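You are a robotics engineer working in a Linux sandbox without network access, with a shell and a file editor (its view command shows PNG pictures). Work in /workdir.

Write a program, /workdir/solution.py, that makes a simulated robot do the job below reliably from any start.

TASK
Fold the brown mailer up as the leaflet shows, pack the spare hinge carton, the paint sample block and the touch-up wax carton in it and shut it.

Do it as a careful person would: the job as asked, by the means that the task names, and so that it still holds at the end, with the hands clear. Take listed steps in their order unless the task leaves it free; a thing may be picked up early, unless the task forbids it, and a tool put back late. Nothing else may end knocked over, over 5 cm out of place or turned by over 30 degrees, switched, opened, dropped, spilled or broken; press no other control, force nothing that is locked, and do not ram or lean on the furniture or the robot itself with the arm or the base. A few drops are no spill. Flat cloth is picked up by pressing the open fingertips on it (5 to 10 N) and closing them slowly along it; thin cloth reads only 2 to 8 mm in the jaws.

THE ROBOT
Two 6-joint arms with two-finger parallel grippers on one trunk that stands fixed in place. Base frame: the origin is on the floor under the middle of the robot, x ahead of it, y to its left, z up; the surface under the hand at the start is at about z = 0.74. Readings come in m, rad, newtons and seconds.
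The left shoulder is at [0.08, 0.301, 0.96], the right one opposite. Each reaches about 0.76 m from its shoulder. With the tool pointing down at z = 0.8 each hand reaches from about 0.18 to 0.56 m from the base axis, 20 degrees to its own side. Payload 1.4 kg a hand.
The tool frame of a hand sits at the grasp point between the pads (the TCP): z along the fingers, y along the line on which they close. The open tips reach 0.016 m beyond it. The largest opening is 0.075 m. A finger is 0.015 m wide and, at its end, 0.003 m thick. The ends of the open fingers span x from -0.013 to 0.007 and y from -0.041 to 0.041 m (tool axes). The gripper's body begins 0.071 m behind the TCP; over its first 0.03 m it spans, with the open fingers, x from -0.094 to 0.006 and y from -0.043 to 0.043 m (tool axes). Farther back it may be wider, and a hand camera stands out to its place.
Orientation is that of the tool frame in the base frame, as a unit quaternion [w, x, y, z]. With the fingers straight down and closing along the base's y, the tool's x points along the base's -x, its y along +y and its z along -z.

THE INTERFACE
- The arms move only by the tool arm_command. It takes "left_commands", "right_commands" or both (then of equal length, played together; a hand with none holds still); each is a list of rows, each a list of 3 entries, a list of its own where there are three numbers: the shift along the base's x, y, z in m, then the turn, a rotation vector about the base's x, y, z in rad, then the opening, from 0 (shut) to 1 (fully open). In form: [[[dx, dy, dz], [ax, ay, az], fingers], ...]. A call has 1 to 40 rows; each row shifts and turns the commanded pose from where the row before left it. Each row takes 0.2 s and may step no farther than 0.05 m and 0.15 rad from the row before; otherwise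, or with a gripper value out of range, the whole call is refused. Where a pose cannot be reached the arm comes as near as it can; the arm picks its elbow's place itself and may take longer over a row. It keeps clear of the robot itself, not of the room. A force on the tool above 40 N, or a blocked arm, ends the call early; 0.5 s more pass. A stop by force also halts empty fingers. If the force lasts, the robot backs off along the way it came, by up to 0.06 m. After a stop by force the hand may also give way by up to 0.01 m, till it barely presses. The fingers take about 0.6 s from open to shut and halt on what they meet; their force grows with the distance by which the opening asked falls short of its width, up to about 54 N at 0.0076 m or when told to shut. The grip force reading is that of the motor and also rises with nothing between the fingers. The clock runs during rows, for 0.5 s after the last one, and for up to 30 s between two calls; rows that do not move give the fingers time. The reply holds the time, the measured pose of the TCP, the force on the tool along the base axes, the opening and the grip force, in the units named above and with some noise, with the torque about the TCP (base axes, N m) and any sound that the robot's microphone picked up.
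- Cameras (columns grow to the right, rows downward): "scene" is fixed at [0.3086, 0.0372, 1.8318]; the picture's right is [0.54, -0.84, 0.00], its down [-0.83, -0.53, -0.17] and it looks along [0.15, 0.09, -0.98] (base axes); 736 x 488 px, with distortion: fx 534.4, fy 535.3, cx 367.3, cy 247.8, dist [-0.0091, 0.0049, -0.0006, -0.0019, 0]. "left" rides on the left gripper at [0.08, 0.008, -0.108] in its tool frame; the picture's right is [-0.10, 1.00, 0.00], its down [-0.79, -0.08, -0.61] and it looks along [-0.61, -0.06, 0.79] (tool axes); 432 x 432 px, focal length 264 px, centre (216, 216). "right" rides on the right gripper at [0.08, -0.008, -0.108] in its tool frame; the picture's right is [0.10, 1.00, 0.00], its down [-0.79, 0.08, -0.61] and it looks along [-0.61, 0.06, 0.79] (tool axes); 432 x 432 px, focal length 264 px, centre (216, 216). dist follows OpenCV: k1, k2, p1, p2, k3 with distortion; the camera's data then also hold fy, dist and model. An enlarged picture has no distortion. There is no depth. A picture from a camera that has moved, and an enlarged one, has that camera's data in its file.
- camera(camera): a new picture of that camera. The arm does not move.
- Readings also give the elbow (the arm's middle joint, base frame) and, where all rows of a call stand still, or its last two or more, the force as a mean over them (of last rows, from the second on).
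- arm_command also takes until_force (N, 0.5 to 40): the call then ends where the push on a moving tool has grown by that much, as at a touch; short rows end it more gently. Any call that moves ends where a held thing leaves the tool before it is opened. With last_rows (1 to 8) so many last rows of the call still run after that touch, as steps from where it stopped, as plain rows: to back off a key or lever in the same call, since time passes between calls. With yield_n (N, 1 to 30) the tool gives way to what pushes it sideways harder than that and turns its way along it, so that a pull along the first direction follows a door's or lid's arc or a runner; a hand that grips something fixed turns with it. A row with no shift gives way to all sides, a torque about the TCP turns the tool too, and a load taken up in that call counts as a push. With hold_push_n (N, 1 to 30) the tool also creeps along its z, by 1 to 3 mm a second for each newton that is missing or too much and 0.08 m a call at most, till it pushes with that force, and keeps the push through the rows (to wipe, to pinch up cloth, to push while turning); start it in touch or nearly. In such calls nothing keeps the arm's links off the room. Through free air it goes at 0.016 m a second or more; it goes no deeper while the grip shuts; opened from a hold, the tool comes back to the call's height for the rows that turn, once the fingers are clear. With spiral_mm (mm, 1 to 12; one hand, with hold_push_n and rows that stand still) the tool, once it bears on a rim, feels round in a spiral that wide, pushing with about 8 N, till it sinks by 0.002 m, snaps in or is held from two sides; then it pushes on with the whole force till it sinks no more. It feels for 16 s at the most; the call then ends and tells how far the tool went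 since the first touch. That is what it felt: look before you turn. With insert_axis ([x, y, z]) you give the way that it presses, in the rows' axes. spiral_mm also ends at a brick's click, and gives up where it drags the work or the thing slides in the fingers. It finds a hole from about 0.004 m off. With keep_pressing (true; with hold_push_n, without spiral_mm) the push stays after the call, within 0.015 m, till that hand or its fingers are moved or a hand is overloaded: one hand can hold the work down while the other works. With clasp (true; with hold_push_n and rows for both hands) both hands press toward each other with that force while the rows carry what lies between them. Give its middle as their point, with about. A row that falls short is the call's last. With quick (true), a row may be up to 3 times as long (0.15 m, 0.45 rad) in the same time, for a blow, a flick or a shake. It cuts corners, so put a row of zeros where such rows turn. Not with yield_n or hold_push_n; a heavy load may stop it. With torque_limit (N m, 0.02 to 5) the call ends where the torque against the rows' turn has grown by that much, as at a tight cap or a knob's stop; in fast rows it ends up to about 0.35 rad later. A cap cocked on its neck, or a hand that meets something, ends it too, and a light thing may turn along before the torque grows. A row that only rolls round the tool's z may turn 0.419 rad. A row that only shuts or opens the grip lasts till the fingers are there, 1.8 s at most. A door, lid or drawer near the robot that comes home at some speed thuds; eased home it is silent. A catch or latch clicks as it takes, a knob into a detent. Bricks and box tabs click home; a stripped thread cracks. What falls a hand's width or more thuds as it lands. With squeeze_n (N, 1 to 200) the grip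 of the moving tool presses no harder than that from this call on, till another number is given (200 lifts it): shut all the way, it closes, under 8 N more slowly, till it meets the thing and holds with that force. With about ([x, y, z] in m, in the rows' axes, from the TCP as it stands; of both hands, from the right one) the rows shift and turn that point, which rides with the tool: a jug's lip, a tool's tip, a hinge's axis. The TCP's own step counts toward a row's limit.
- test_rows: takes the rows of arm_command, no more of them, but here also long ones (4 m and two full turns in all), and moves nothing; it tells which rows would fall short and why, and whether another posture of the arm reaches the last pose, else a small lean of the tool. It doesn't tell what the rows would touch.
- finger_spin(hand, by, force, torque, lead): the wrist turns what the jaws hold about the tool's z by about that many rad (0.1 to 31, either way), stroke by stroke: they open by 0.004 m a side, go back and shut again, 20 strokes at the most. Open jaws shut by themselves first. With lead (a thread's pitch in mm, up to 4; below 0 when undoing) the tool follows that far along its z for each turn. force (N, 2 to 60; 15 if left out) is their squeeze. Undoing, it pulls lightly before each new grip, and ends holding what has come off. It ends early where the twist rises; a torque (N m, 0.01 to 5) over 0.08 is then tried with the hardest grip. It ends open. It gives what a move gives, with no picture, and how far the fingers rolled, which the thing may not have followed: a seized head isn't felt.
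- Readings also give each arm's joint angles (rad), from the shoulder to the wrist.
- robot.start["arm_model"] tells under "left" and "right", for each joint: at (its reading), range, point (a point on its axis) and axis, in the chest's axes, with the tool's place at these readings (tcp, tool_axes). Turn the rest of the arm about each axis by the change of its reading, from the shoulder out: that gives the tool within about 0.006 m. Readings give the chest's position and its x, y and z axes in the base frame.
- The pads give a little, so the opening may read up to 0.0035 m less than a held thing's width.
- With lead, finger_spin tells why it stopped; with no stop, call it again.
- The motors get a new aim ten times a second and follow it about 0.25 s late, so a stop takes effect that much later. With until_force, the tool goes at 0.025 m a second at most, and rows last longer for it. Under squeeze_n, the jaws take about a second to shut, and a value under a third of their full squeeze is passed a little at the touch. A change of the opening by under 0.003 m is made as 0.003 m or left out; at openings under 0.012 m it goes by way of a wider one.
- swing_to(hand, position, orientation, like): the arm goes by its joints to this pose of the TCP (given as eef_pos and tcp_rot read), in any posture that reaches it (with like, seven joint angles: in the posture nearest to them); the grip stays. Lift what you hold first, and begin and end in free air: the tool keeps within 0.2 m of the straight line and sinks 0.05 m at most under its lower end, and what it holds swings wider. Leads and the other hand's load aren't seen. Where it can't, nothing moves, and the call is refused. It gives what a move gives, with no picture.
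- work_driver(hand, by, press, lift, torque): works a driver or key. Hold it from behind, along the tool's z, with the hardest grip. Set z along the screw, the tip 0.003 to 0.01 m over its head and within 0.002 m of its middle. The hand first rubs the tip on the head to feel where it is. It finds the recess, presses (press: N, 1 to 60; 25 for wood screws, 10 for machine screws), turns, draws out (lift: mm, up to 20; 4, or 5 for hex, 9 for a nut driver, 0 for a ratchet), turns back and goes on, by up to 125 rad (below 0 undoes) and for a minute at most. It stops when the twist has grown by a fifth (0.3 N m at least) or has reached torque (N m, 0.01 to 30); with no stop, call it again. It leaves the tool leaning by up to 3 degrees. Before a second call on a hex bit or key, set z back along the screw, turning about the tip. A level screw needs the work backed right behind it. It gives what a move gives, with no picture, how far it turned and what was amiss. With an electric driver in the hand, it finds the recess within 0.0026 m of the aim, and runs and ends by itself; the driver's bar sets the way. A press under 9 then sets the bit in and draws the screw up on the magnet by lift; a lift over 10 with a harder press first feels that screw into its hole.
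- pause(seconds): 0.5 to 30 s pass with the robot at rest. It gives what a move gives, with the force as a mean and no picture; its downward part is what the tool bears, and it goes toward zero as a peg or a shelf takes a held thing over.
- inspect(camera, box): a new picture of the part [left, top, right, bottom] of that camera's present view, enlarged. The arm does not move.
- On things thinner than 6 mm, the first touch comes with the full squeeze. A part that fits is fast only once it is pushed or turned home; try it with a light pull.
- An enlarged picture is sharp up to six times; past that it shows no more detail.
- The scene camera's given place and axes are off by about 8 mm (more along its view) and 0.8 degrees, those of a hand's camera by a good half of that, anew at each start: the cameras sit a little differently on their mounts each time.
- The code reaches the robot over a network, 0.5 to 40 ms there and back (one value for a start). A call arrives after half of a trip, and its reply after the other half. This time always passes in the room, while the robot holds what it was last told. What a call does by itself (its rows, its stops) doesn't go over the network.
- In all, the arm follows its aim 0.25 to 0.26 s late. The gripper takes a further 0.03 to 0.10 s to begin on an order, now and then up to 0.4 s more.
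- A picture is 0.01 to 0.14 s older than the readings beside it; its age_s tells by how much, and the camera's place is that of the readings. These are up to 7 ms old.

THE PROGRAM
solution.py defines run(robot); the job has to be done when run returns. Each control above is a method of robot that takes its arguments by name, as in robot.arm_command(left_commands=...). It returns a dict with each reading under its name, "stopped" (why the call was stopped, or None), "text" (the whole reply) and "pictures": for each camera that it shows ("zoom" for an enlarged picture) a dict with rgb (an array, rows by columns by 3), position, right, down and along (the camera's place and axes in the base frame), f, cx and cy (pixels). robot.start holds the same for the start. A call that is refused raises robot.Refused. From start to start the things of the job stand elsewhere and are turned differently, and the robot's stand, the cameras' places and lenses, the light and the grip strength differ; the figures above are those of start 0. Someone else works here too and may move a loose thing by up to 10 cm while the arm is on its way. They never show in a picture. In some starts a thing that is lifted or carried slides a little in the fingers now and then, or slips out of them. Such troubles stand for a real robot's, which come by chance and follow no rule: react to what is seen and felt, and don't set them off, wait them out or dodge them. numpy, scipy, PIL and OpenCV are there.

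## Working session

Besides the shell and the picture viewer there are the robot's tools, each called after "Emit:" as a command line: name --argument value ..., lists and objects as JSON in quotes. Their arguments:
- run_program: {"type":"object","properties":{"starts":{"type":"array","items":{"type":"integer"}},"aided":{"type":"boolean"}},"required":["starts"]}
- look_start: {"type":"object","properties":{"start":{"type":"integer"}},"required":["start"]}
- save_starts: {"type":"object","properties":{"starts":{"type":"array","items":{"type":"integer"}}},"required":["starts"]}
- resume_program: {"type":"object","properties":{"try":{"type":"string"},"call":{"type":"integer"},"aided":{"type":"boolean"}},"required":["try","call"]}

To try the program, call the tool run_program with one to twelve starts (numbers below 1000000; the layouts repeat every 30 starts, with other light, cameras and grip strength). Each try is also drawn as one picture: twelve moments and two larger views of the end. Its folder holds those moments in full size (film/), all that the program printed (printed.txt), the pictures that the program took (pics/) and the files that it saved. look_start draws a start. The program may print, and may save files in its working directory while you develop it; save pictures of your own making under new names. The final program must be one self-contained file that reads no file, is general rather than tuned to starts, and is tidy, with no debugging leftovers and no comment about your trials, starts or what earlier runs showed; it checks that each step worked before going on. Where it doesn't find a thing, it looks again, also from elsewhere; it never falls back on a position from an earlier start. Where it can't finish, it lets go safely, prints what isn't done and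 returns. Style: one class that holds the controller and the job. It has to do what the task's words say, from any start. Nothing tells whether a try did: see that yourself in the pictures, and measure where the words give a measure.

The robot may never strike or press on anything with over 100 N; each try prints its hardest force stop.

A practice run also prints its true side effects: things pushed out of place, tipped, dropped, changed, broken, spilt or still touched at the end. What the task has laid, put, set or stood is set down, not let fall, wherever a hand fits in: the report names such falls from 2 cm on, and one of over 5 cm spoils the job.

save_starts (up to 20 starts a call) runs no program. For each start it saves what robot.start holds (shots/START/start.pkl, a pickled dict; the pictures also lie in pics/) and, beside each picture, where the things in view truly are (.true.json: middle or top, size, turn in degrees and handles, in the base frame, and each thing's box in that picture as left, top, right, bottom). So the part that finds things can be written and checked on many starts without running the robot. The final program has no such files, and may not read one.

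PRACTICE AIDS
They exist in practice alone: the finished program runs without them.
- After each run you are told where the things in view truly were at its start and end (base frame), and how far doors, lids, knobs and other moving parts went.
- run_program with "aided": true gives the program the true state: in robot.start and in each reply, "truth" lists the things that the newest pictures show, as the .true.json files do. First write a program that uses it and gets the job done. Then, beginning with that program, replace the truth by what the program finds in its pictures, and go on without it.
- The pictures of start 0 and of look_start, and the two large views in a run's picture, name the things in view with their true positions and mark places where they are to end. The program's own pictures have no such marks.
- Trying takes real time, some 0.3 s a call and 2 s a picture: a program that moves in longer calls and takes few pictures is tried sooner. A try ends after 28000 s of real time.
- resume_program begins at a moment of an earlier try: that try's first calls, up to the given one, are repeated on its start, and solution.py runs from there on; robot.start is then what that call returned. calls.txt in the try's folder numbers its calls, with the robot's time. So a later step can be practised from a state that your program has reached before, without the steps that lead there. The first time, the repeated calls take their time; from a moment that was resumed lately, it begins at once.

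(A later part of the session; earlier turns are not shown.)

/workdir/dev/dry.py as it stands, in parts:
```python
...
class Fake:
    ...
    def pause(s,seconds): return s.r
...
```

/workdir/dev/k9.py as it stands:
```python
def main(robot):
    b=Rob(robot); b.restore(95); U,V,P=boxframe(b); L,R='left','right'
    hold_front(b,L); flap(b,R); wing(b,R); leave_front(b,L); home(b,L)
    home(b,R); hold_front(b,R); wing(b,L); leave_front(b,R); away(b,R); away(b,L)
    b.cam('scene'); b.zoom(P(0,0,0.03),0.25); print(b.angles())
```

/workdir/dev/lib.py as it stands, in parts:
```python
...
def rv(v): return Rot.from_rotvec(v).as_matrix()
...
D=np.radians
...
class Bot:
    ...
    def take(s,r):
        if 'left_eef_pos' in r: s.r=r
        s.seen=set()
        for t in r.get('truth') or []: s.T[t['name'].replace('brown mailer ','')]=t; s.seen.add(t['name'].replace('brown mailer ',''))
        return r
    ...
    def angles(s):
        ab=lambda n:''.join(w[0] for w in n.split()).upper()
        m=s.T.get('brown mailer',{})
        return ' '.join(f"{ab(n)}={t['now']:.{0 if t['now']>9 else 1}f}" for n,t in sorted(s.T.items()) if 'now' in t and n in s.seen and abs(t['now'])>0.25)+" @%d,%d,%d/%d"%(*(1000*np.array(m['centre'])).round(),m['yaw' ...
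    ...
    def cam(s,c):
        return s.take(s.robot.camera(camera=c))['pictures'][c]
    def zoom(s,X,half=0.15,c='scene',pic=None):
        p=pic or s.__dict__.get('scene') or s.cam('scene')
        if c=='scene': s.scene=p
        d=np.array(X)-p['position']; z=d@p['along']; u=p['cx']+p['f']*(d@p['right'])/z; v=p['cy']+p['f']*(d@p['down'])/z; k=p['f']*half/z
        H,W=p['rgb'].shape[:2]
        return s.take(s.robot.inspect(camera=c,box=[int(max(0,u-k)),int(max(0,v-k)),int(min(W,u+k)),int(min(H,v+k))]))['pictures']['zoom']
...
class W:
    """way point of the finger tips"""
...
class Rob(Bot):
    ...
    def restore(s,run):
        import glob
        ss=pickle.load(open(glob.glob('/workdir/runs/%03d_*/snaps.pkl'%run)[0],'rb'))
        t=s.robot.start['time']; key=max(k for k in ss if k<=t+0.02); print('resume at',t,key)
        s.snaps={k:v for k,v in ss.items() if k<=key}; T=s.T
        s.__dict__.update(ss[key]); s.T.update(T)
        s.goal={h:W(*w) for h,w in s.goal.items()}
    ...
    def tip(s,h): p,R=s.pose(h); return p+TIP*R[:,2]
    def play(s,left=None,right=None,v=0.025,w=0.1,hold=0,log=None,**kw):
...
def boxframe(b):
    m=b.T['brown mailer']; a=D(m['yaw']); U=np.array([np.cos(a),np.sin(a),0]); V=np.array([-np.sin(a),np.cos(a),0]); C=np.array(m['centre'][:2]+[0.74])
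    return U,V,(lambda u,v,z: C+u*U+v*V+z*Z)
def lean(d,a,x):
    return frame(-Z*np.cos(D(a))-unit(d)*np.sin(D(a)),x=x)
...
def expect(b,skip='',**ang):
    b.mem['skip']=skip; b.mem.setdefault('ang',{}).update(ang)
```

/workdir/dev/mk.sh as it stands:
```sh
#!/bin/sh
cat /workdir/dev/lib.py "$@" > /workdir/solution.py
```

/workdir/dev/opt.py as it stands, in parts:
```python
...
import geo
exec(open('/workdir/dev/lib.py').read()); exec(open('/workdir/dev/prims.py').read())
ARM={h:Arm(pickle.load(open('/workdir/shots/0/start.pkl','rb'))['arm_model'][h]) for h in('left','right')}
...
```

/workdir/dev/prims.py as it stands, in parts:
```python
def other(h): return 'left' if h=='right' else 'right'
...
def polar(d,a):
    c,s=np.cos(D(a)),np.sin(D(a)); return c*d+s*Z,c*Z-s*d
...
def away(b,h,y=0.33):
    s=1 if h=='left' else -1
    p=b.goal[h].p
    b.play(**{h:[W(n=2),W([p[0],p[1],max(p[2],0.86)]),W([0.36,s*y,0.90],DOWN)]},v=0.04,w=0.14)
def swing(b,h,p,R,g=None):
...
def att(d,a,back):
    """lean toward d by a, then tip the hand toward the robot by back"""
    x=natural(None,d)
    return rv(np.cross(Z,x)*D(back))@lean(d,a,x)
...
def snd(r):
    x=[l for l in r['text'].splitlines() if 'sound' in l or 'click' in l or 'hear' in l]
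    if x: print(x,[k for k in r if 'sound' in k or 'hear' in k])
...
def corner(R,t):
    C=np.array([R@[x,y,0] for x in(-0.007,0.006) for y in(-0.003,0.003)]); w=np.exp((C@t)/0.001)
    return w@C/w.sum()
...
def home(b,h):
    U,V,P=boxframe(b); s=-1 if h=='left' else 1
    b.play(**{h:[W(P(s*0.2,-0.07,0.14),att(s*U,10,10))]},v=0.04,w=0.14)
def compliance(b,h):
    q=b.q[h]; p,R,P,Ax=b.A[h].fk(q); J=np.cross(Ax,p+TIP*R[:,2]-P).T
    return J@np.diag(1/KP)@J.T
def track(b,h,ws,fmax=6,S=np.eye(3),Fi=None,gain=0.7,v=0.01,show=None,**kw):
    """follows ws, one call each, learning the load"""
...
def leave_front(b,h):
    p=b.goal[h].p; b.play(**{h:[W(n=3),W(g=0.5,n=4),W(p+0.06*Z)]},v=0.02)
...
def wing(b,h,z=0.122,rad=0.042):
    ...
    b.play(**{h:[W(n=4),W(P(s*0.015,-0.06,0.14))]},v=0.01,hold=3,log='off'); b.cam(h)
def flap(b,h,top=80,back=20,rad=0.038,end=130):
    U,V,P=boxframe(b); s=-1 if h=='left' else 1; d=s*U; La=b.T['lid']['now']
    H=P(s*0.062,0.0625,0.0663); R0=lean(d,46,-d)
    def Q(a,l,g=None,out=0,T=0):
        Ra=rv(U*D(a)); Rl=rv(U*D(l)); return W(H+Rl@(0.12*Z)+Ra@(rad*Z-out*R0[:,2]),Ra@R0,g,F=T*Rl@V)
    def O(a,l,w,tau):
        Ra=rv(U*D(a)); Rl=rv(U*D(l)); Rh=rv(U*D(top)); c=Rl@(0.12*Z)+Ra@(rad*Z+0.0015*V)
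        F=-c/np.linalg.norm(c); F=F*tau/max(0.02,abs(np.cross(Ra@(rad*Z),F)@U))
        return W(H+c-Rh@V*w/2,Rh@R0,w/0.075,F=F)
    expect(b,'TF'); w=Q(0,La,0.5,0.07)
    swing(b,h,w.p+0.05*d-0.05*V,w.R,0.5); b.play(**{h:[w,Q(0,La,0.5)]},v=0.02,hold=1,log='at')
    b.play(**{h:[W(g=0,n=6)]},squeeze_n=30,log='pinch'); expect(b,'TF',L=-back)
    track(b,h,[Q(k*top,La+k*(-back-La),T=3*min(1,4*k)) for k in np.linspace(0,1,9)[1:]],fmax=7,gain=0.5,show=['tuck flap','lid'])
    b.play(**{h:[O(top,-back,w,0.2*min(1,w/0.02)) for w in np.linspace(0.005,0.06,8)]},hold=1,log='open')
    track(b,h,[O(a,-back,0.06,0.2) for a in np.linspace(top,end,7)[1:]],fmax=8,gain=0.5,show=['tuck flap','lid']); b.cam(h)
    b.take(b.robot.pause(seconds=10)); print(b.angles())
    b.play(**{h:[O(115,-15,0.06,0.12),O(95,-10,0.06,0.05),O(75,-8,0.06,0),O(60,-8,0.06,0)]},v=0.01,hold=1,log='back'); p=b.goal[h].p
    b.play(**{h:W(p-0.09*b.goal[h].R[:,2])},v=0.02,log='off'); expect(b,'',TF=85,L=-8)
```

Emit:
resume_program --try "095_start16" --call 295 --aided true

```text
start 16: the program ran to its end; ended at 620 s after 18 calls; force stops 0; side effects: spares front is still touched; spares lid is still touched; spares flap is still touched; spares right dust is still touched; picture: runs/099_start16/film.png
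truly, at the start (base frame, m): brown mailer middle [0.429, -0.071, 0.741], turned 0.0 degrees; spare hinge carton middle [0.408, 0.501, 0.75], turned -63.0 degrees; brown mailer inside top [0.429, -0.067, 0.743], turned 0.0 degrees; paint sample block middle [0.252, 0.528, 0.748], turned -93.0 degrees; touch-up wax carton middle [0.399, -0.301, 0.749], turned 15.0 degrees; brown mailer left wall top middle [0.257, -0.071, 0.741], turned to 0.0 degrees (shut 90.0, open 0.0); brown mailer left outer wall middle [0.293, -0.071, 0.741], turned to 0.0 degrees (shut 90.0, open 0.0); brown mailer left inner wall middle [0.222, -0.071, 0.741], turned to 0.0 degrees (shut 90.0, open 0.0); brown mailer left back ear middle [0.301, 0.021, 0.741], turned to 0.0 degrees (shut 90.0, open 0.0); brown mailer left front ear middle [0.302, -0.164, 0.741], turned to -0.0 degrees (shut 90.0, open 0.0); brown mailer back wall middle [0.429, 0.023, 0.741], turned to -0.0 degrees (shut 90.0, open 0.0); brown mailer left lid wing middle [0.312, 0.116, 0.741], turned to 0.0 degrees (shut 90.0, open 0.0); brown mailer front wall middle [0.429, -0.165, 0.741], turned to 0.0 degrees (shut 90.0, open 0.0); brown mailer lid middle [0.429, 0.115, 0.741], turned to -0.0 degrees (shut 90.0, open 0.0); brown mailer right outer wall middle [0.565, -0.071, 0.741], turned to 0.0 degrees (shut 90.0, open 0.0); brown mailer right back ear middle [0.556, 0.022, 0.741], turned to 0.0 degrees (shut 90.0, open 0.0)
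truly, at the end (base frame, m): brown mailer middle [0.412, 0.001, 0.741], turned -88.0 degrees; spare hinge carton middle [0.413, -0.053, 0.753], turned -171.0 degrees; brown mailer inside top [0.416, 0.001, 0.743], turned -88.0 degrees; paint sample block middle [0.411, 0.059, 0.751], turned -179.0 degrees; touch-up wax carton middle [0.297, -0.364, 0.749], turned 9.0 degrees; brown mailer right lid wing middle [0.489, -0.112, 0.867], turned to -2.2 degrees (shut 90.0, open 0.0); brown mailer front wall middle [0.349, -0.002, 0.774], turned to 88.3 degrees (shut 90.0, open 0.0); brown mailer left wall top middle [0.408, 0.101, 0.806], turned to 93.5 degrees (shut 90.0, open 0.0); brown mailer left inner wall middle [0.408, 0.097, 0.774], turned to 85.8 degrees (shut 90.0, open 0.0); brown mailer left outer wall middle [0.407, 0.104, 0.774], turned to 89.6 degrees (shut 90.0, open 0.0); brown mailer tuck flap middle [0.461, 0.003, 0.932], turned to 83.4 degrees (shut 90.0, open 0.0); brown mailer lid middle [0.483, 0.004, 0.866], turned to -3.1 degrees (shut 90.0, open 0.0); brown mailer right wall top middle [0.416, -0.099, 0.806], turned to 93.1 degrees (shut 90.0, open 0.0); brown mailer right back ear middle [0.451, -0.098, 0.774], turned to 89.5 degrees (shut 90.0, open 0.0); brown mailer right inner wall middle [0.415, -0.095, 0.774], turned to 86.2 degrees (shut 90.0, open 0.0); brown mailer right outer wall middle [0.416, -0.103, 0.774], turned to 89.6 degrees (shut 90.0, open 0.0)
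truly, parts that move: brown mailer left wall top turns from 90 (shut) to 0 (open) degrees: 0 at the start, 0 to 93.6 on the way, 93.5 at the end; brown mailer left outer wall turns from 90 (shut) to 0 (open) degrees: 0 at the start, 0 to 89.6 on the way, 89.6 at the end; brown mailer left inner wall turns from 90 (shut) to 0 (open) degrees: 0 at the start, 0 to 85.8 on the way, 85.8 at the end; brown mailer left back ear turns from 90 (shut) to 0 (open) degrees: 0 at the start, 0 to 0 on the way, 0 at the end; brown mailer left front ear turns from 90 (shut) to 0 (open) degrees: -0 at the start, -0 to -0 on the way, -0 at the end; brown mailer back wall turns from 90 (shut) to 0 (open) degrees: -0 at the start, -0 to 89.5 on the way, 87.1 at the end; brown mailer left lid wing turns from 90 (shut) to 0 (open) degrees: 0 at the start, 0 to 0.2 on the way, 0.2 at the end; brown mailer front wall turns from 90 (shut) to 0 (open) degrees: 0 at the start, 0 to 89.3 on the way, 88.3 at the end
resume at 589.7 589.4
hold[598.0] l: e[ 0 -1 -3] F[-3  4 15] w2.6 BW=89 FW=89 LIW=86 LOW=90 LWT=94 L=-1.9 RBE=90 RIW=86 ROW=90 RWT=93 @412,1,743/-87 t1
at[604.5] r: e[-6  5 -3] F[0 0 1] BW=89 FW=89 LIW=86 LOW=90 LWT=94 L=-1.9 RIW=86 RLW=-0.4 RWT=93 TF=-1.2 @412,1,742/-87 t1
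pinch[607.7] r: e[-6  5 -6] F[ 0 -2  1] w2.6 BW=89 FW=89 LIW=86 LOW=90 LWT=94 L=-2.5 RIW=86 RLW=-0.4 RWT=93 TF=-2.5 @411,1,742/-88
   [-10   4  -4] [ 1.5  0.1 -0.1] 3 -0
   [-6  1 -1] [ 3.9 -0.3 -0. ] 14 -2
   [-1  1  2] [ 4.6 -0.1 -0.2] 28 -4
   [-1  1  5] [ 4.7 -0.1 -0.5] 41 -6
   [1 2 6] [ 5.   0.1 -1.1] 55 -9
   [3 2 7] [ 5.  -0.  -1.6] 70 -13
   [2 1 9] [ 4.5 -0.5 -2. ] 84 -15
   [2 1 9] [ 4.4 -0.6 -2.7] 98 -18
open[617.9] r: e[-5  3  9] F[0 0 9] FW=88 LIW=86 LOW=90 LWT=94 L=-3.7 RBE=90 RIW=86 RLW=-0.4 ROW=90 RWT=93 TF=79 @412,1,741/-88
   [-5  4 14] [-0.1 -0.  -5.3] 81 -3
   [ 1  4 19] [ 1.3  0.9 -6.7] 83 -4
blocked [-0.0003 -0.0034 -0.0231] FW=88 LIW=86 LOW=90 LWT=94 L=-3.1 RBE=90 RIW=86 RLW=-2.2 ROW=90 RWT=93 TF=83 @412,1,741/-88
halted
```

```bash
cd /workdir; python3 - <<'EOF'
s=open('dev/prims.py').read()
s=s.replace("""    b.play(**{h:[O(top,-back,w,0.2*min(1,w/0.02)) for w in np.linspace(0.005,0.06,8)]},hold=1,log='open')
    track(b,h,[O(a,-back,0.06,0.2) for a in np.linspace(top,end,7)[1:]],fmax=8,gain=0.5,show=['tuck flap','lid']); b.cam(h)""","""    b.play(**{h:[O(top+k*10,-back+k*(back-5),0.005+0.055*k,0.2*min(1,3*k)) for k in np.linspace(0,1,8)]},hold=1,log='open')
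    track(b,h,[O(a,-5-(a-90)/10,0.06,0.25) for a in np.linspace(90,end,8)[1:]],fmax=8,gain=0.5,show=['tuck flap','lid']); b.cam(h)""").replace("rad=0.038,end=130","rad=0.040,end=140").replace("[O(115,-15,0.06,0.12),O(95,-10,0.06,0.05),O(75,-8,0.06,0),O(60,-8,0.06,0)]","[O(120,-7,0.06,0.12),O(100,-5,0.06,0.05),O(80,-4,0.06,0),O(62,-4,0.06,0)]")
open('dev/prims.py','w').write(s)
EOF
sh dev/mk.sh dev/prims.py dev/k9.py
```

```text
(no output)
```

Emit:
resume_program --try "095_start16" --call 295 --aided true

```text
start 16: the program ran to its end; ended at 620 s after 18 calls; force stops 0; side effects: spares front is still touched; spares flap is still touched; picture: runs/100_start16/film.png
truly, at the start (base frame, m): brown mailer middle [0.429, -0.071, 0.741], turned 0.0 degrees; spare hinge carton middle [0.408, 0.501, 0.75], turned -63.0 degrees; brown mailer inside top [0.429, -0.067, 0.743], turned 0.0 degrees; paint sample block middle [0.252, 0.528, 0.748], turned -93.0 degrees; touch-up wax carton middle [0.399, -0.301, 0.749], turned 15.0 degrees; brown mailer left wall top middle [0.257, -0.071, 0.741], turned to 0.0 degrees (shut 90.0, open 0.0); brown mailer left outer wall middle [0.293, -0.071, 0.741], turned to 0.0 degrees (shut 90.0, open 0.0); brown mailer left inner wall middle [0.222, -0.071, 0.741], turned to 0.0 degrees (shut 90.0, open 0.0); brown mailer left back ear middle [0.301, 0.021, 0.741], turned to 0.0 degrees (shut 90.0, open 0.0); brown mailer left front ear middle [0.302, -0.164, 0.741], turned to -0.0 degrees (shut 90.0, open 0.0); brown mailer back wall middle [0.429, 0.023, 0.741], turned to -0.0 degrees (shut 90.0, open 0.0); brown mailer left lid wing middle [0.312, 0.116, 0.741], turned to 0.0 degrees (shut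 90.0, open 0.0); brown mailer front wall middle [0.429, -0.165, 0.741], turned to 0.0 degrees (shut 90.0, open 0.0); brown mailer lid middle [0.429, 0.115, 0.741], turned to -0.0 degrees (shut 90.0, open 0.0); brown mailer right outer wall middle [0.565, -0.071, 0.741], turned to 0.0 degrees (shut 90.0, open 0.0); brown mailer right back ear middle [0.556, 0.022, 0.741], turned to 0.0 degrees (shut 90.0, open 0.0)
truly, at the end (base frame, m): brown mailer middle [0.411, 0.001, 0.741], turned -88.0 degrees; spare hinge carton middle [0.412, -0.053, 0.753], turned -171.0 degrees; brown mailer inside top [0.415, 0.001, 0.743], turned -88.0 degrees; paint sample block middle [0.41, 0.059, 0.751], turned -179.0 degrees; touch-up wax carton middle [0.297, -0.364, 0.749], turned 9.0 degrees; brown mailer right lid wing middle [0.478, -0.113, 0.867], turned to -0.4 degrees (shut 90.0, open 0.0); brown mailer front wall middle [0.349, -0.002, 0.774], turned to 88.4 degrees (shut 90.0, open 0.0); brown mailer left wall top middle [0.407, 0.101, 0.806], turned to 93.5 degrees (shut 90.0, open 0.0); brown mailer left inner wall middle [0.407, 0.097, 0.774], turned to 85.8 degrees (shut 90.0, open 0.0); brown mailer left outer wall middle [0.407, 0.104, 0.774], turned to 89.6 degrees (shut 90.0, open 0.0); brown mailer tuck flap middle [0.444, 0.002, 0.931], turned to 79.8 degrees (shut 90.0, open 0.0); brown mailer lid middle [0.473, 0.003, 0.866], turned to 0.6 degrees (shut 90.0, open 0.0); brown mailer right wall top middle [0.415, -0.099, 0.806], turned to 93.1 degrees (shut 90.0, open 0.0); brown mailer right back ear middle [0.449, -0.098, 0.773], turned to 89.5 degrees (shut 90.0, open 0.0); brown mailer right inner wall middle [0.415, -0.096, 0.774], turned to 86.2 degrees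 (shut 90.0, open 0.0); brown mailer right outer wall middle [0.415, -0.103, 0.774], turned to 89.6 degrees (shut 90.0, open 0.0)
truly, parts that move: brown mailer left wall top turns from 90 (shut) to 0 (open) degrees: 0 at the start, 0 to 93.6 on the way, 93.5 at the end; brown mailer left outer wall turns from 90 (shut) to 0 (open) degrees: 0 at the start, 0 to 89.6 on the way, 89.6 at the end; brown mailer left inner wall turns from 90 (shut) to 0 (open) degrees: 0 at the start, 0 to 85.8 on the way, 85.8 at the end; brown mailer left back ear turns from 90 (shut) to 0 (open) degrees: 0 at the start, 0 to 0 on the way, 0 at the end; brown mailer left front ear turns from 90 (shut) to 0 (open) degrees: -0 at the start, -0 to -0 on the way, -0 at the end; brown mailer back wall turns from 90 (shut) to 0 (open) degrees: -0 at the start, -0 to 89.5 on the way, 87 at the end; brown mailer left lid wing turns from 90 (shut) to 0 (open) degrees: 0 at the start, 0 to 0.2 on the way, 0.2 at the end; brown mailer front wall turns from 90 (shut) to 0 (open) degrees: 0 at the start, 0 to 89.3 on the way, 88.4 at the end
resume at 589.7 589.4
hold[598.0] l: e[ 0 -2 -3] F[-3  4 16] w2.6 BW=89 FW=89 LIW=86 LOW=90 LWT=94 L=-1.9 RBE=90 RIW=86 ROW=90 RWT=93 @412,1,742/-87 t1
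at[604.5] r: e[-7  4 -5] F[-2  0  0] BW=89 FW=89 LIW=86 LOW=90 LWT=94 L=-1.9 RIW=86 RLW=-0.4 RWT=93 TF=-1.2 @412,1,742/-87 t1
pinch[607.7] r: e[-6  4 -7] F[-1 -2  1] w2.6 BW=89 FW=89 LIW=86 LOW=90 LWT=94 L=-2.3 RIW=86 RLW=-0.4 RWT=93 TF=-2.8 @411,1,742/-88
   [-9  3 -4] [ 1.5  0.1 -0.1] 3 -0
   [-6  1 -1] [ 3.9 -0.1 -0.1] 14 -2
   [-3  1  2] [ 4.6  0.1 -0.3] 26 -4
   [1 1 5] [ 5.1  0.5 -0.7] 42 -7
   [2 2 6] [ 5.1  0.5 -1.2] 56 -10
   [2 2 8] [ 4.9  0.2 -1.7] 70 -13
   [3 0 8] [ 4.7 -0.1 -2.2] 84 -16
   [2 0 9] [ 4.3 -0.3 -2.8] 98 -18
open[617.7] r: e[-3  2 10] F[ 0 -1  9] FW=88 LIW=86 LOW=90 LWT=94 L=7.7 RBE=90 RIW=86 RLW=-0.4 ROW=90 RWT=93 TF=70 @411,1,741/-88
   [ 3  2 16] [ 1.5  0.1 -6.1] 73 5
   [ 4  1 19] [ 1.5  0.1 -7.2] 76 3
blocked [-0.0068 -0.0006 -0.0235] FW=88 LIW=86 LOW=90 LWT=94 L=0.6 RBE=90 RIW=86 RLW=-0.4 ROW=90 RWT=93 TF=80 @411,1,741/-88
halted
```

```bash
cd /workdir
cat >> dev/prims.py <<'EOF'
def flap(b,h,top=82,back=58,rad=0.036):
    U,V,P=boxframe(b); s=-1 if h=='left' else 1; d=s*U; La=b.T['lid']['now']; I=np.interp
    H=P(s*0.062,0.0625,0.0663); R0=lean(d,42,-d)
    def Q(a,l,g=None,out=0,T=0):
        Ra=rv(U*D(a)); Rl=rv(U*D(l)); return W(H+Rl@(0.12*Z)+Ra@(rad*Z-out*R0[:,2]),Ra@R0,g,F=T*Rl@V)
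    expect(b,'TF L RLW LLW'); w=Q(0,La,0.5,0.07)
    swing(b,h,w.p+0.05*d-0.05*V,w.R,0.5); b.play(**{h:[w,Q(0,La,0.5)]},v=0.02,hold=1,log='at')
    b.play(**{h:[W(g=0,n=6)]},squeeze_n=30,log='pinch')
    track(b,h,[Q(k*top,La+k*(-back-La),T=4.5*min(1,4*k)) for k in np.linspace(0,1,13)[1:]],fmax=7,gain=0.5,show=['tuck flap','lid']); b.cam(h)
    b.take(b.robot.pause(seconds=10)); print(b.angles())
    b.play(**{h:[Q(78,-40,T=3),Q(75,-20,T=1),Q(78,0,T=-1),Q(85,8,T=-2)]},w=0.1,v=0.015,hold=1,log='up')
    b.play(**{h:[Q(75,-3),Q(75,-3,0.5),W(n=3),Q(75,-3,0.5,0.08)]},w=0.1,hold=1,log='off'); expect(b,'',TF=80,L=-4)
EOF
sh dev/mk.sh dev/prims.py dev/k9.py;  python3 dev/dry.py 16 589.7 | grep -v "IK~ \(hold\|leave\)"
```

```text
26
lines;
IK~ track:666 l.r/=14@2 of 2
IK~ track:666 l.r/=4@2 of 2
IK~ track:666 l.r/=3@2 of 2
IK~ track:666 l.r/=4@1 of 2
IK~ track:666 l.r/=25@1 of 2
IKtight up right -0.0 3
IK up right 0.004 [ 0.3132  0.5095  2.6812 -1.5359  1.15    1.6002] [ 0.4229 -0.062   0.9283] [ 0.7403  0.6691 -0.0648]
halted
| last: ['IK up right ', 'halted']
```

```bash
cd /workdir; cat >> dev/prims.py <<'EOF'
def hold_front(b,h,f=12,u=0.06):
    U,V,P=boxframe(b); s=-1 if h=='left' else 1; d=s*U
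    R=rv(U*D(3))@lean(d,20,d); p=P(s*u,-0.0625,0.045)
    swing(b,h,p+0.06*Z,R,0.5)
    Fi=track(b,h,[W(p+0.03*Z)],v=0.02)
    b.play(**{h:[W(p,F=Fi),W(g=0,F=Fi,n=6),W(F=Fi-f*Z,n=3)]},v=0.015,squeeze_n=35,log='hold')
EOF
sed -i "s/\[Q(78,-40,T=3),Q(75,-20,T=1),Q(78,0,T=-1),Q(85,8,T=-2)\]/[Q(78,-40,T=3),Q(72,-20,T=1),Q(72,0,T=-1),Q(74,6,T=-2)]/; s/\[Q(75,-3),Q(75,-3,0.5),W(n=3),Q(75,-3,0.5,0.08)\]/[Q(72,-3),Q(72,-3,0.5),W(n=3),Q(72,-3,0.5,0.08)]/" dev/prims.py
sh dev/mk.sh dev/prims.py dev/k9.py;  python3 dev/dry.py 16 589.7 | grep -v "IK~ \(hold\|leave\)"
```

```text
65
lines;
IK~ track:666 r.fing/L=7@1 of 2
IK~ track:666 r.fing/L=6@1 of 1
IK~ track:666 r.tip/L=6@1 r.fing/L=5@1 of 1
IK~ pinch r.tip/L=0@2 r.fing/L=0@1 r.plate/L=0@1 of 5
IK~ back r.tip/L=6@1 r.fing/L=5@1 of 6
IK~ track:666 l.fing/L=7@1 of 2
IK~ track:666 l.fing/L=6@1 of 1
IK~ track:666 l.tip/L=6@1 l.fing/L=5@1 of 1
IK~ pinch l.tip/L=0@2 l.fing/L=0@1 l.plate/L=0@1 of 5
IK~ back l.tip/L=6@1 l.fing/L=5@1 of 6
```

```bash
cd /workdir; cat >> dev/prims.py <<'EOF'
def track2(b,paths,Fi,fmax=6,gain=0.5,show=None):
    for ws in zip(*paths.values()):
        c={}
        for h,w in zip(paths,ws):
            F=w.F+Fi[h]; F[:2]*=min(1,fmax/max(np.linalg.norm(F[:2]),1e-6)); F[2]=w.F[2]+np.clip(Fi[h][2],-4,5); Fi[h]=F-w.F; c[h]=W(w.p,w.R,w.g,F,w.n)
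        snd(b.play(**c,v=0.01))
        for h in c:
            e=b.goal[h].p-b.tip(h); Fi[h]=Fi[h]+gain*np.linalg.solve(compliance(b,h),e)
            print('  ',h[0],np.round(-1000*e).astype(int),c[h].F.round(1),end='')
        print(*[' %.0f'%b.T.get(k,{'now':0})['now'] for k in show],b.T['brown mailer']['centre'][:2])
def shut(b,h,r=0.04):
    U,V,P=boxframe(b); s=-1 if h=='left' else 1; d=s*U; I=np.interp; o=other(h)
    H=P(0,0.0625,0.0663)
    def Q(L,f,T,gap=0):
        e,t=polar(-V,90-L); e2,t2=polar(-V,90-L-f); R=att(d,22,I(L+f,[70,100,170],[25,30,45]))
        return W(H+0.025*d+0.12*e+r*e2+(0.0015+gap)*t2-corner(R,-t2),R,0,F=-T*t2)
    def A(L,T,gap=0):
        e,t=polar(-V,90-L); R=att(-d,28,5)
        return W(H-0.03*d+0.09*e+(0.0015+gap)*t-corner(R,-t),R,0,F=-T*t)
    expect(b,'TF L RLW LLW'); w=Q(-3,78,0,0.03)
    swing(b,h,w.p+0.02*Z+0.03*d,w.R,0); b.play(**{h:w}); show=['lid','tuck flap']
    Fi={h:track(b,h,[Q(*p) for p in[(-3,78,0),(5,82,1),(15,84,1.5),(27,86,2),(38,88,2),(48,90,2)]],fmax=5,gain=0.5,show=show)}
    w=A(50,0,0.04); swing(b,o,w.p+0.02*Z,w.R,0); b.play(**{o:w})
    Fi[o]=track(b,o,[A(50,0,0.015)])
    path=[(50,92,2),(50,101,3),(51,110,3.5),(54,116,4),(58,117,4),(62,117,4),(66,115,4),(70,111,4)]
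    track2(b,{h:[Q(*p) for p in path],o:[A(p[0],2) for p in path]},Fi,show=show); b.cam(h); b.cam(o); print(b.angles())
    p=b.goal[h].p
    b.play(**{h:[W(p-0.004*V,n=4),W(p-0.015*V+0.04*Z+0.05*d)]},v=0.01,hold=3,log='off')
    for L,f in((76,4),(82,6),(88,8),(90,12),(90,20)):
        snd(b.play(**{o:A(L,f)},v=0.008,hold=2,log='press'))
    b.cam(h)
    b.play(**{o:[W(n=4),A(90,0,0.06)]},v=0.01,hold=3,log='off'); b.cam(h)
EOF
cat > dev/k9.py <<'EOF'
def main(robot):
    b=Rob(robot); b.restore(95); U,V,P=boxframe(b); L,R='left','right'
    hold_front(b,L); flap(b,R); wing(b,R); leave_front(b,L); home(b,L)
    home(b,R); hold_front(b,R); wing(b,L); leave_front(b,R); away(b,R); away(b,L)
    b.cam('scene'); print(b.angles()); shut(b,R)
    away(b,R); away(b,L); b.take(robot.pause(seconds=20))
    b.cam('scene'); b.zoom(P(0,0,0.03),0.25); print(b.angles())
EOF
sh dev/mk.sh dev/prims.py dev/k9.py;  python3 dev/dry.py 16 589.7 | grep -v "IK~ \(hold\|leave\)" | tail -n +12
```

```text
IK~ back l.tip/L=6@1 l.fing/L=5@1 of 6
IK~ track2:882 r.tip/FW=2@1 r.fing/FW=5@1 of 1
IK~ track2:882 r.tip/FW=0@1 r.fing/FW=3@1 of 1
IKtight off right -1 0.19
IK~ off r.tip/FW=0@1 r.fing/FW=4@1 of 11
IKtight None right -1 0.19
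| last: ['IKtight None', ' @413,0,741/']
```

Emit:
resume_program --try "095_start16" --call 295 --aided true

```text
start 16: the program ran to its end; ended at 674 s after 45 calls; force stops 1, the hardest at 47 N; side effects: spares front is still touched; picture: runs/101_start16/film.png
truly, at the start (base frame, m): brown mailer middle [0.429, -0.071, 0.741], turned 0.0 degrees; spare hinge carton middle [0.408, 0.501, 0.75], turned -63.0 degrees; brown mailer inside top [0.429, -0.067, 0.743], turned 0.0 degrees; paint sample block middle [0.252, 0.528, 0.748], turned -93.0 degrees; touch-up wax carton middle [0.399, -0.301, 0.749], turned 15.0 degrees; brown mailer left wall top middle [0.257, -0.071, 0.741], turned to 0.0 degrees (shut 90.0, open 0.0); brown mailer left outer wall middle [0.293, -0.071, 0.741], turned to 0.0 degrees (shut 90.0, open 0.0); brown mailer left inner wall middle [0.222, -0.071, 0.741], turned to 0.0 degrees (shut 90.0, open 0.0); brown mailer left back ear middle [0.301, 0.021, 0.741], turned to 0.0 degrees (shut 90.0, open 0.0); brown mailer left front ear middle [0.302, -0.164, 0.741], turned to -0.0 degrees (shut 90.0, open 0.0); brown mailer back wall middle [0.429, 0.023, 0.741], turned to -0.0 degrees (shut 90.0, open 0.0); brown mailer left lid wing middle [0.312, 0.116, 0.741], turned to 0.0 degrees (shut 90.0, open 0.0); brown mailer front wall middle [0.429, -0.165, 0.741], turned to 0.0 degrees (shut 90.0, open 0.0); brown mailer lid middle [0.429, 0.115, 0.741], turned to -0.0 degrees (shut 90.0, open 0.0); brown mailer right outer wall middle [0.565, -0.071, 0.741], turned to 0.0 degrees (shut 90.0, open 0.0); brown mailer right back ear middle [0.556, 0.022, 0.741], turned to 0.0 degrees (shut 90.0, open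 0.0)
truly, at the end (base frame, m): brown mailer middle [0.411, 0.004, 0.741], turned -89.0 degrees; spare hinge carton middle [0.411, -0.049, 0.753], turned -172.0 degrees; brown mailer inside top [0.415, 0.004, 0.743], turned -89.0 degrees; paint sample block middle [0.411, 0.062, 0.751], turned 179.0 degrees; touch-up wax carton middle [0.297, -0.364, 0.749], turned 9.0 degrees; brown mailer right wall top middle [0.412, -0.096, 0.806], turned to 93.0 degrees (shut 90.0, open 0.0); brown mailer right inner wall middle [0.412, -0.092, 0.774], turned to 86.3 degrees (shut 90.0, open 0.0); brown mailer right outer wall middle [0.412, -0.1, 0.774], turned to 89.6 degrees (shut 90.0, open 0.0); brown mailer front wall middle [0.35, 0.003, 0.774], turned to 91.1 degrees (shut 90.0, open 0.0); brown mailer right back ear middle [0.446, -0.096, 0.772], turned to 89.6 degrees (shut 90.0, open 0.0); brown mailer right lid wing middle [0.472, -0.111, 0.867], turned to 6.0 degrees (shut 90.0, open 0.0); brown mailer left wall top middle [0.409, 0.104, 0.806], turned to 93.4 degrees (shut 90.0, open 0.0); brown mailer lid middle [0.472, 0.005, 0.866], turned to -1.2 degrees (shut 90.0, open 0.0); brown mailer back wall middle [0.472, 0.005, 0.774], turned to 90.6 degrees (shut 90.0, open 0.0); brown mailer left lid wing middle [0.47, 0.121, 0.867], turned to 0.2 degrees (shut 90.0, open 0.0); brown mailer tuck flap middle [0.444, 0.005, 0.929], turned to 85.3 degrees (shut 90.0, open 0.0)
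truly, parts that move: brown mailer left wall top turns from 90 (shut) to 0 (open) degrees: 0 at the start, 0 to 93.6 on the way, 93.4 at the end; brown mailer left outer wall turns from 90 (shut) to 0 (open) degrees: 0 at the start, 0 to 89.6 on the way, 89.6 at the end; brown mailer left inner wall turns from 90 (shut) to 0 (open) degrees: 0 at the start, 0 to 85.9 on the way, 85.9 at the end; brown mailer left back ear turns from 90 (shut) to 0 (open) degrees: 0 at the start, 0 to 0 on the way, 0 at the end; brown mailer left front ear turns from 90 (shut) to 0 (open) degrees: -0 at the start, -0 to 89.6 on the way, 89.6 at the end; brown mailer back wall turns from 90 (shut) to 0 (open) degrees: -0 at the start, -0 to 91.2 on the way, 90.6 at the end; brown mailer left lid wing turns from 90 (shut) to 0 (open) degrees: 0 at the start, 0 to 0.2 on the way, 0.2 at the end; brown mailer front wall turns from 90 (shut) to 0 (open) degrees: 0 at the start, 0 to 91.1 on the way, 91.1 at the end
resume at 589.7 589.4
hold[598.2] l: e[ 0 -2 -2] F[-3  4 16] w2.7 BW=89 FW=89 LIW=86 LOW=90 LWT=94 L=-1.9 RBE=90 RIW=86 ROW=90 RWT=93 @413,0,742/-88 t1
at[604.8] r: e[-6  4 -4] F[ 0 -2  1] BW=89 FW=89 LIW=86 LOW=90 LWT=94 L=-1.9 RIW=86 RLW=-0.4 RWT=93 TF=-1.2 @413,0,742/-88
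pinch[607.9] r: e[-6  4 -8] F[-1 -2  1] w2.6 BW=90 FW=89 LIW=86 LOW=90 LWT=94 L=-1.9 RIW=86 RLW=-0.4 RWT=93 TF=-2.4 @412,0,742/-88
   [-9  3 -5] [ 1.5  0.1 -0.2] 4 -3
   [-6  1 -3] [ 3.7 -0.3 -0.2] 13 -6
   [-2  0 -1] [ 5.7 -0.2 -0.7] 25 -10
   [1 0 2] [ 5.9 -0.1 -1.1] 38 -14
   [2 1 5] [ 5.7 -0.1 -1.6] 49 -18
   [2 1 5] [ 5.5 -0.1 -2.2] 62 -22
   [3 1 6] [ 5.2 -0.1 -2.9] 75 -28
   [3 1 7] [ 4.7 -0.3 -3.4] 88 -32
   [3 1 7] [ 4.4 -0.3 -4.1] 102 -39
   [3 1 6] [ 3.7 -0.7 -4.6] 115 -46
   [4 0 4] [ 2.8 -1.2 -4.9] 128 -54
   [ 5  0 -1] [ 1.5 -1.9 -5.1] 142 -63
BW=89 FW=89 LIW=86 LOW=90 LWT=94 L=-64.5 RBE=90 RIW=86 RLW=-0.4 RWT=93 TF=143 @412,-1,741/-88
up[632.9] r: e[ 0  0 12] F[ 2 -1  3] w2.4 BW=91 FW=89 LIW=86 LOW=90 LWT=94 RIW=86 RLW=-0.4 RWT=93 TF=72 @410,-3,742/-90
off[635.7] r: e[-4  5 -3] F[ 4  1 -2] BW=91 FW=89 LIW=86 LOW=90 LWT=94 L=-14.2 RLW=-0.4 ROW=90 RWT=93 TF=86 @410,-3,742/-90
at[641.0] r: e[-11   5  -9] F[ 5 -1 -1] BW=91 FW=89 LIW=86 LOW=90 LWT=94 L=-14.2 RBE=90 RLW=-0.4 ROW=90 RWT=93 @410,-2,742/-90
   [-12   7 -10] [-1.4 -0.   0. ] 3 -14
   [-12   7  -8] [-2.2 -0.1  0.7] 7 -14
   [-6  5 -4] [-0.6 -0.2  1.3] 8 -14
   [ 0  0 -2] [ 0.5 -0.3  1.8] 9 -14
   [ 4 -2  3] [1.1 0.2 2. ] 11 -14
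   [5 0 4] [1.6 0.8 1.7] 12 1
   [6 0 6] [1.8 0.8 1.6] 13 5
   [ 8 -2  6] [2.  0.5 1.2] 15 5
   [ 7 -3  5] [2.  0.3 0.9] 16 5
   [10 -2  6] [2.  0.1 0.5] 11 5
   [ 7 -3  3] [ 1.4 -0.6  0.3] 9 4
pinch[654.0] r: e[0 1 0] F[-4 -1  1] w1.7 BW=91 FW=89 LFE=90 LIW=86 LOW=90 LWT=94 L=-0.6 RBE=90 RLW=5.7 RWT=93 TF=86 @410,-2,742/-89 t1
back[655.7] r: e[ 0  4 -1] F[-3  1  1] FW=91 LFE=90 LIW=86 LOW=90 LWT=94 L=7.9 RBE=90 RIW=86 RLW=11 ROW=90 RWT=93 @409,-3,744/-90 t2
off[657.7] r: e[-6  6 -4] F[ 2 -1 -1] BW=91 FW=89 LFE=90 LIW=86 LOW=90 LWT=94 L=0.3 RLW=6.0 ROW=90 RWT=93 @409,-3,742/-90
NOTE {'stops so far': '1, the hardest at 47 N', 'stopped in row 4 (right hand)': 'the force on the tool passed its limit at 47 N (the readings are from after the stop); the commanded pose is now the measured one'}
STOP stopped in row 4 (right hand): the force on the tool passed its limit at 47 N (the readings are from after the stop); the commanded pose is now the measured one
halted
```

```bash
cd /workdir; tail -8 runs/101_start16/calls.txt; grep -n "6[23][0-9]\.[0-9] s" runs/101_start16/calls.txt | tail -8; ls runs/101_start16/film runs/101_start16/pics
```

```text
333 655.7 s arm_command
334 657.7 s arm_command
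335 660.5 s arm_command
336 663.6 s arm_command
337 667.2 s arm_command
338 670.3 s arm_command
339 671.2 s arm_command
340 673.6 s arm_command
315:315 630.1 s pause
316:316 632.9 s arm_command
317:317 635.7 s arm_command
318:318 639.0 s arm_command
runs/101_start16/film:
00_590s.png
01_590s.png
02_630s.png
03_630s.png
04_630s.png
05_630s.png
06_664s.png
07_664s.png
08_664s.png
09_664s.png
10_674s.png
11_674s.png

runs/101_start16/pics:
355_zoom.json
355_zoom.png
374_right.json
374_right.png
381_right.json
381_right.png
```

View /workdir/runs/101_start16/film.png

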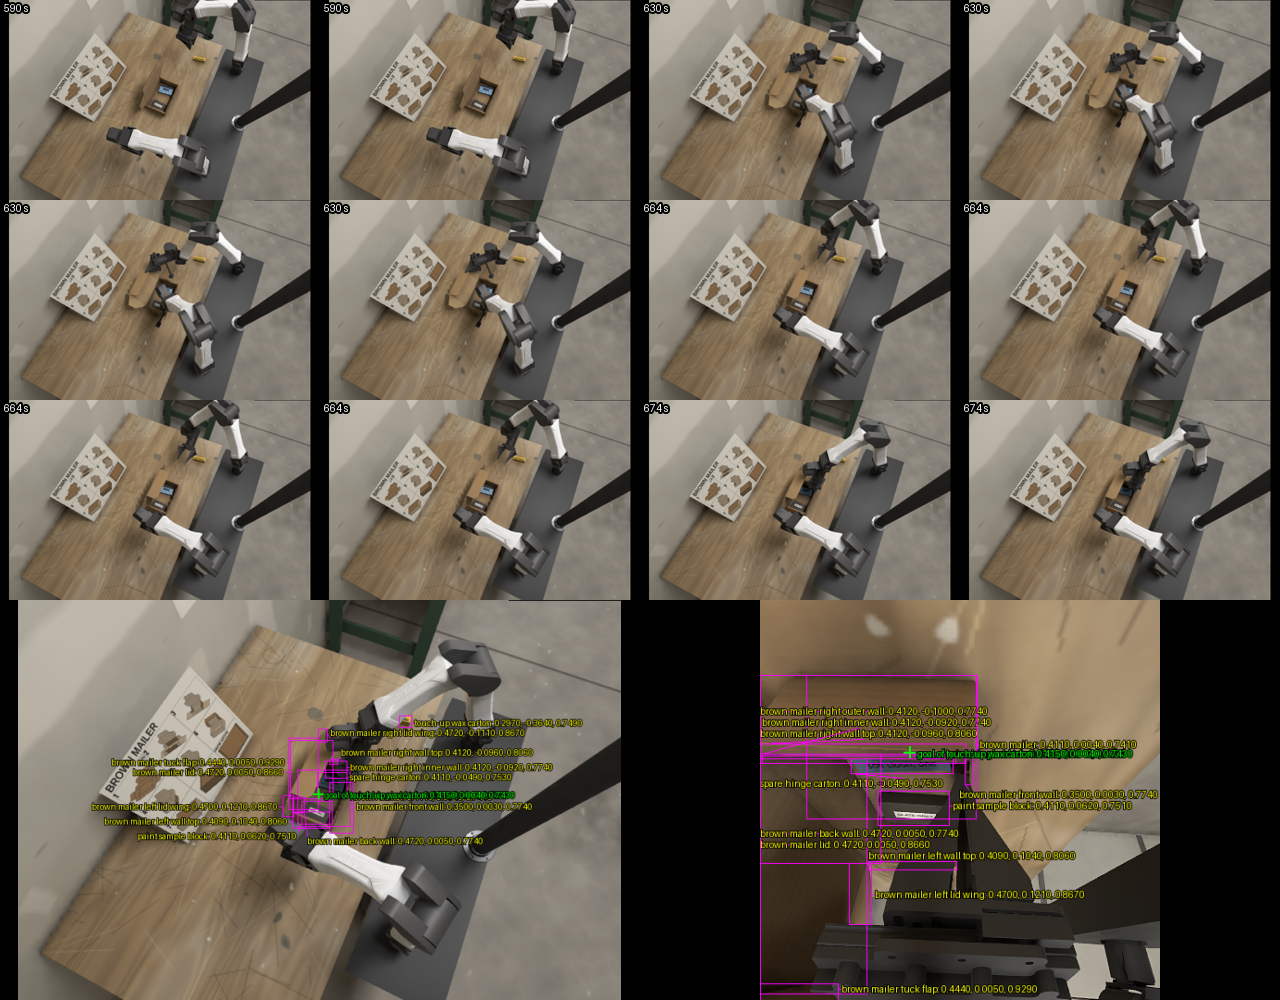

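```bash
cd /workdir; python3 - <<'EOF'
import pickle,numpy as np
np.set_printoptions(precision=3,suppress=True)
ss=pickle.load(open('runs/101_start16/snaps.pkl','rb'))
for k in sorted(ss)[-5:]:
    s=ss[k]; print(k,s['goal']['right'][0],s['goal']['right'][2],s['goal']['right'][3],s['cmd']['right'][0],s['q']['right'], s['T']['brown mailer']['centre'])
EOF
python3 -c "
from PIL import Image
im=Image.open('/workdir/runs/101_start16/film/11_674s.png'); print(im.size); im.crop((250,100,550,350)).resize((900,750),Image.LANCZOS).save('/tmp/a.png')"
```

```text
660.5 [ 0.377 -0.23   0.862] 0.7333333333333334 [0. 0. 0.] [ 0.374 -0.245  0.872] [-0.318  0.648  1.915  0.998  0.679  1.05 ] [0.409, -0.003, 0.741]
663.6 [ 0.377 -0.23   0.862] 0.7333333333333334 [0. 0. 0.] [ 0.374 -0.245  0.872] [-0.318  0.648  1.915  0.998  0.679  1.05 ] [0.409, -0.003, 0.741]
667.2 [ 0.339 -0.203  0.88 ] 0.7333333333333334 [0. 0. 0.] [ 0.335 -0.206  0.897] [0.221 0.098 2.06  0.775 1.438 0.219] [0.409, -0.003, 0.741]
670.3 [ 0.346 -0.063  0.845] 0.5 [0. 0. 0.] [ 0.349 -0.061  0.858] [ 0.663  0.323  1.929  0.63   1.329 -0.885] [0.411, 0.004, 0.741]
671.2 [ 0.346 -0.063  0.815] 0.5 [0. 0. 0.] [ 0.339 -0.069  0.82 ] [ 0.663  0.378  1.987  0.517  1.329 -0.885] [0.411, 0.004, 0.741]
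(640, 400)
```

View /tmp/a.png

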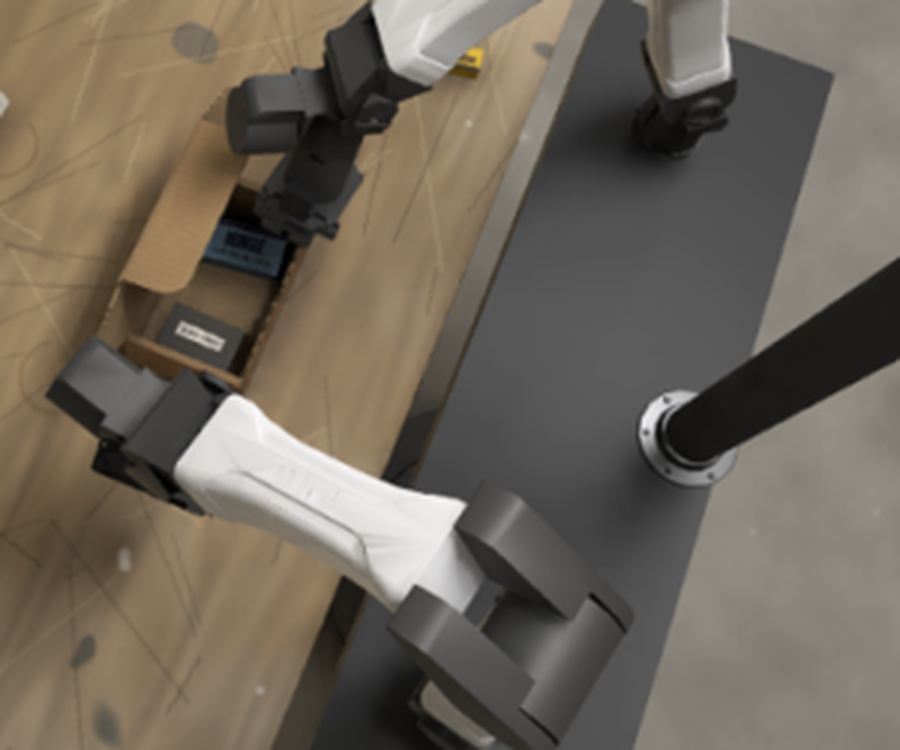

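```bash
cd /workdir; python3 dev/dry.py 16 589.7 | grep  "IK~ \(hold\|leave\|swing\|home\)"
```

```text
IK~ hold l.tip/FW=0@3 l.fing/FW=0@3 l.plate/FW=0@3 of 11
IK~ leave_front:784 l.tip/FW=0@1 l.fing/FW=0@1 l.plate/FW=0@1 of 10
IK~ hold r.tip/FW=0@3 r.fing/FW=0@3 r.plate/FW=0@3 of 11
IK~ leave_front:784 r.tip/FW=0@1 r.fing/FW=0@1 r.plate/FW=0@1 of 10
```

```bash
cd /workdir
python3 - <<'EOF'
s=open('dev/prims.py').read()
s=s.replace("""    b.play(**{h:[Q(78,-40,T=3),Q(72,-20,T=1),Q(72,0,T=-1),Q(74,6,T=-2)]},w=0.1,v=0.015,hold=1,log='up')
    b.play(**{h:[Q(72,-3),Q(72,-3,0.5),W(n=3),Q(72,-3,0.5,0.08)]},w=0.1,hold=1,log='off')""","""    b.play(**{h:[Q(78,-40,T=3),Q(72,-20,T=1)]},w=0.1,v=0.015)
    w=Q(90,12,T=-2.5); w.R=Q(72,0).R
    b.play(**{h:[Q(72,0,T=-1),w]},w=0.1,v=0.015,hold=2,squeeze_n=10,log='up'); b.cam('scene'); print(b.angles())
    w=Q(84,2,0.5); w.R=Q(72,0).R
    b.play(**{h:[W(w.p,n=3),W(g=0.5,n=3),W(w.p-0.08*w.R[:,2])]},w=0.1,hold=1,log='off')""")
s=s.replace("""    Fi=track(b,h,[W(p+0.03*Z)],v=0.02)
    b.play(**{h:[W(p,F=Fi),W(g=0,F=Fi,n=6),W(F=Fi-f*Z,n=3)]},v=0.015,squeeze_n=35,log='hold')
EOF""","")
s+='''
def hold_front(b,h,f=12,u=0.06):
    U,V,P=boxframe(b); s=-1 if h=='left' else 1; d=s*U
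    R=rv(U*D(6))@lean(d,20,d); p=P(s*u,-0.0625,0.045)
    swing(b,h,p+0.06*Z,R,0.5)
    Fi=track(b,h,[W(p+0.035*Z)],v=0.02,show=['lid']); print(Fi); b.cam(h)
    b.play(**{h:[W(p,F=Fi),W(g=0,F=Fi,n=6),W(F=Fi-f*Z,n=3)]},v=0.015,squeeze_n=35,log='hold')
'''
open('dev/prims.py','w').write(s)
EOF
sh dev/mk.sh dev/prims.py dev/k9.py;  python3 dev/dry.py 16 589.7 | grep -v "IK~"
```

```text
98
lines;
IKtight off right -1 0.19
IKtight None right -1 0.19
| last: ['IKtight None', ' @413,0,741/']
```

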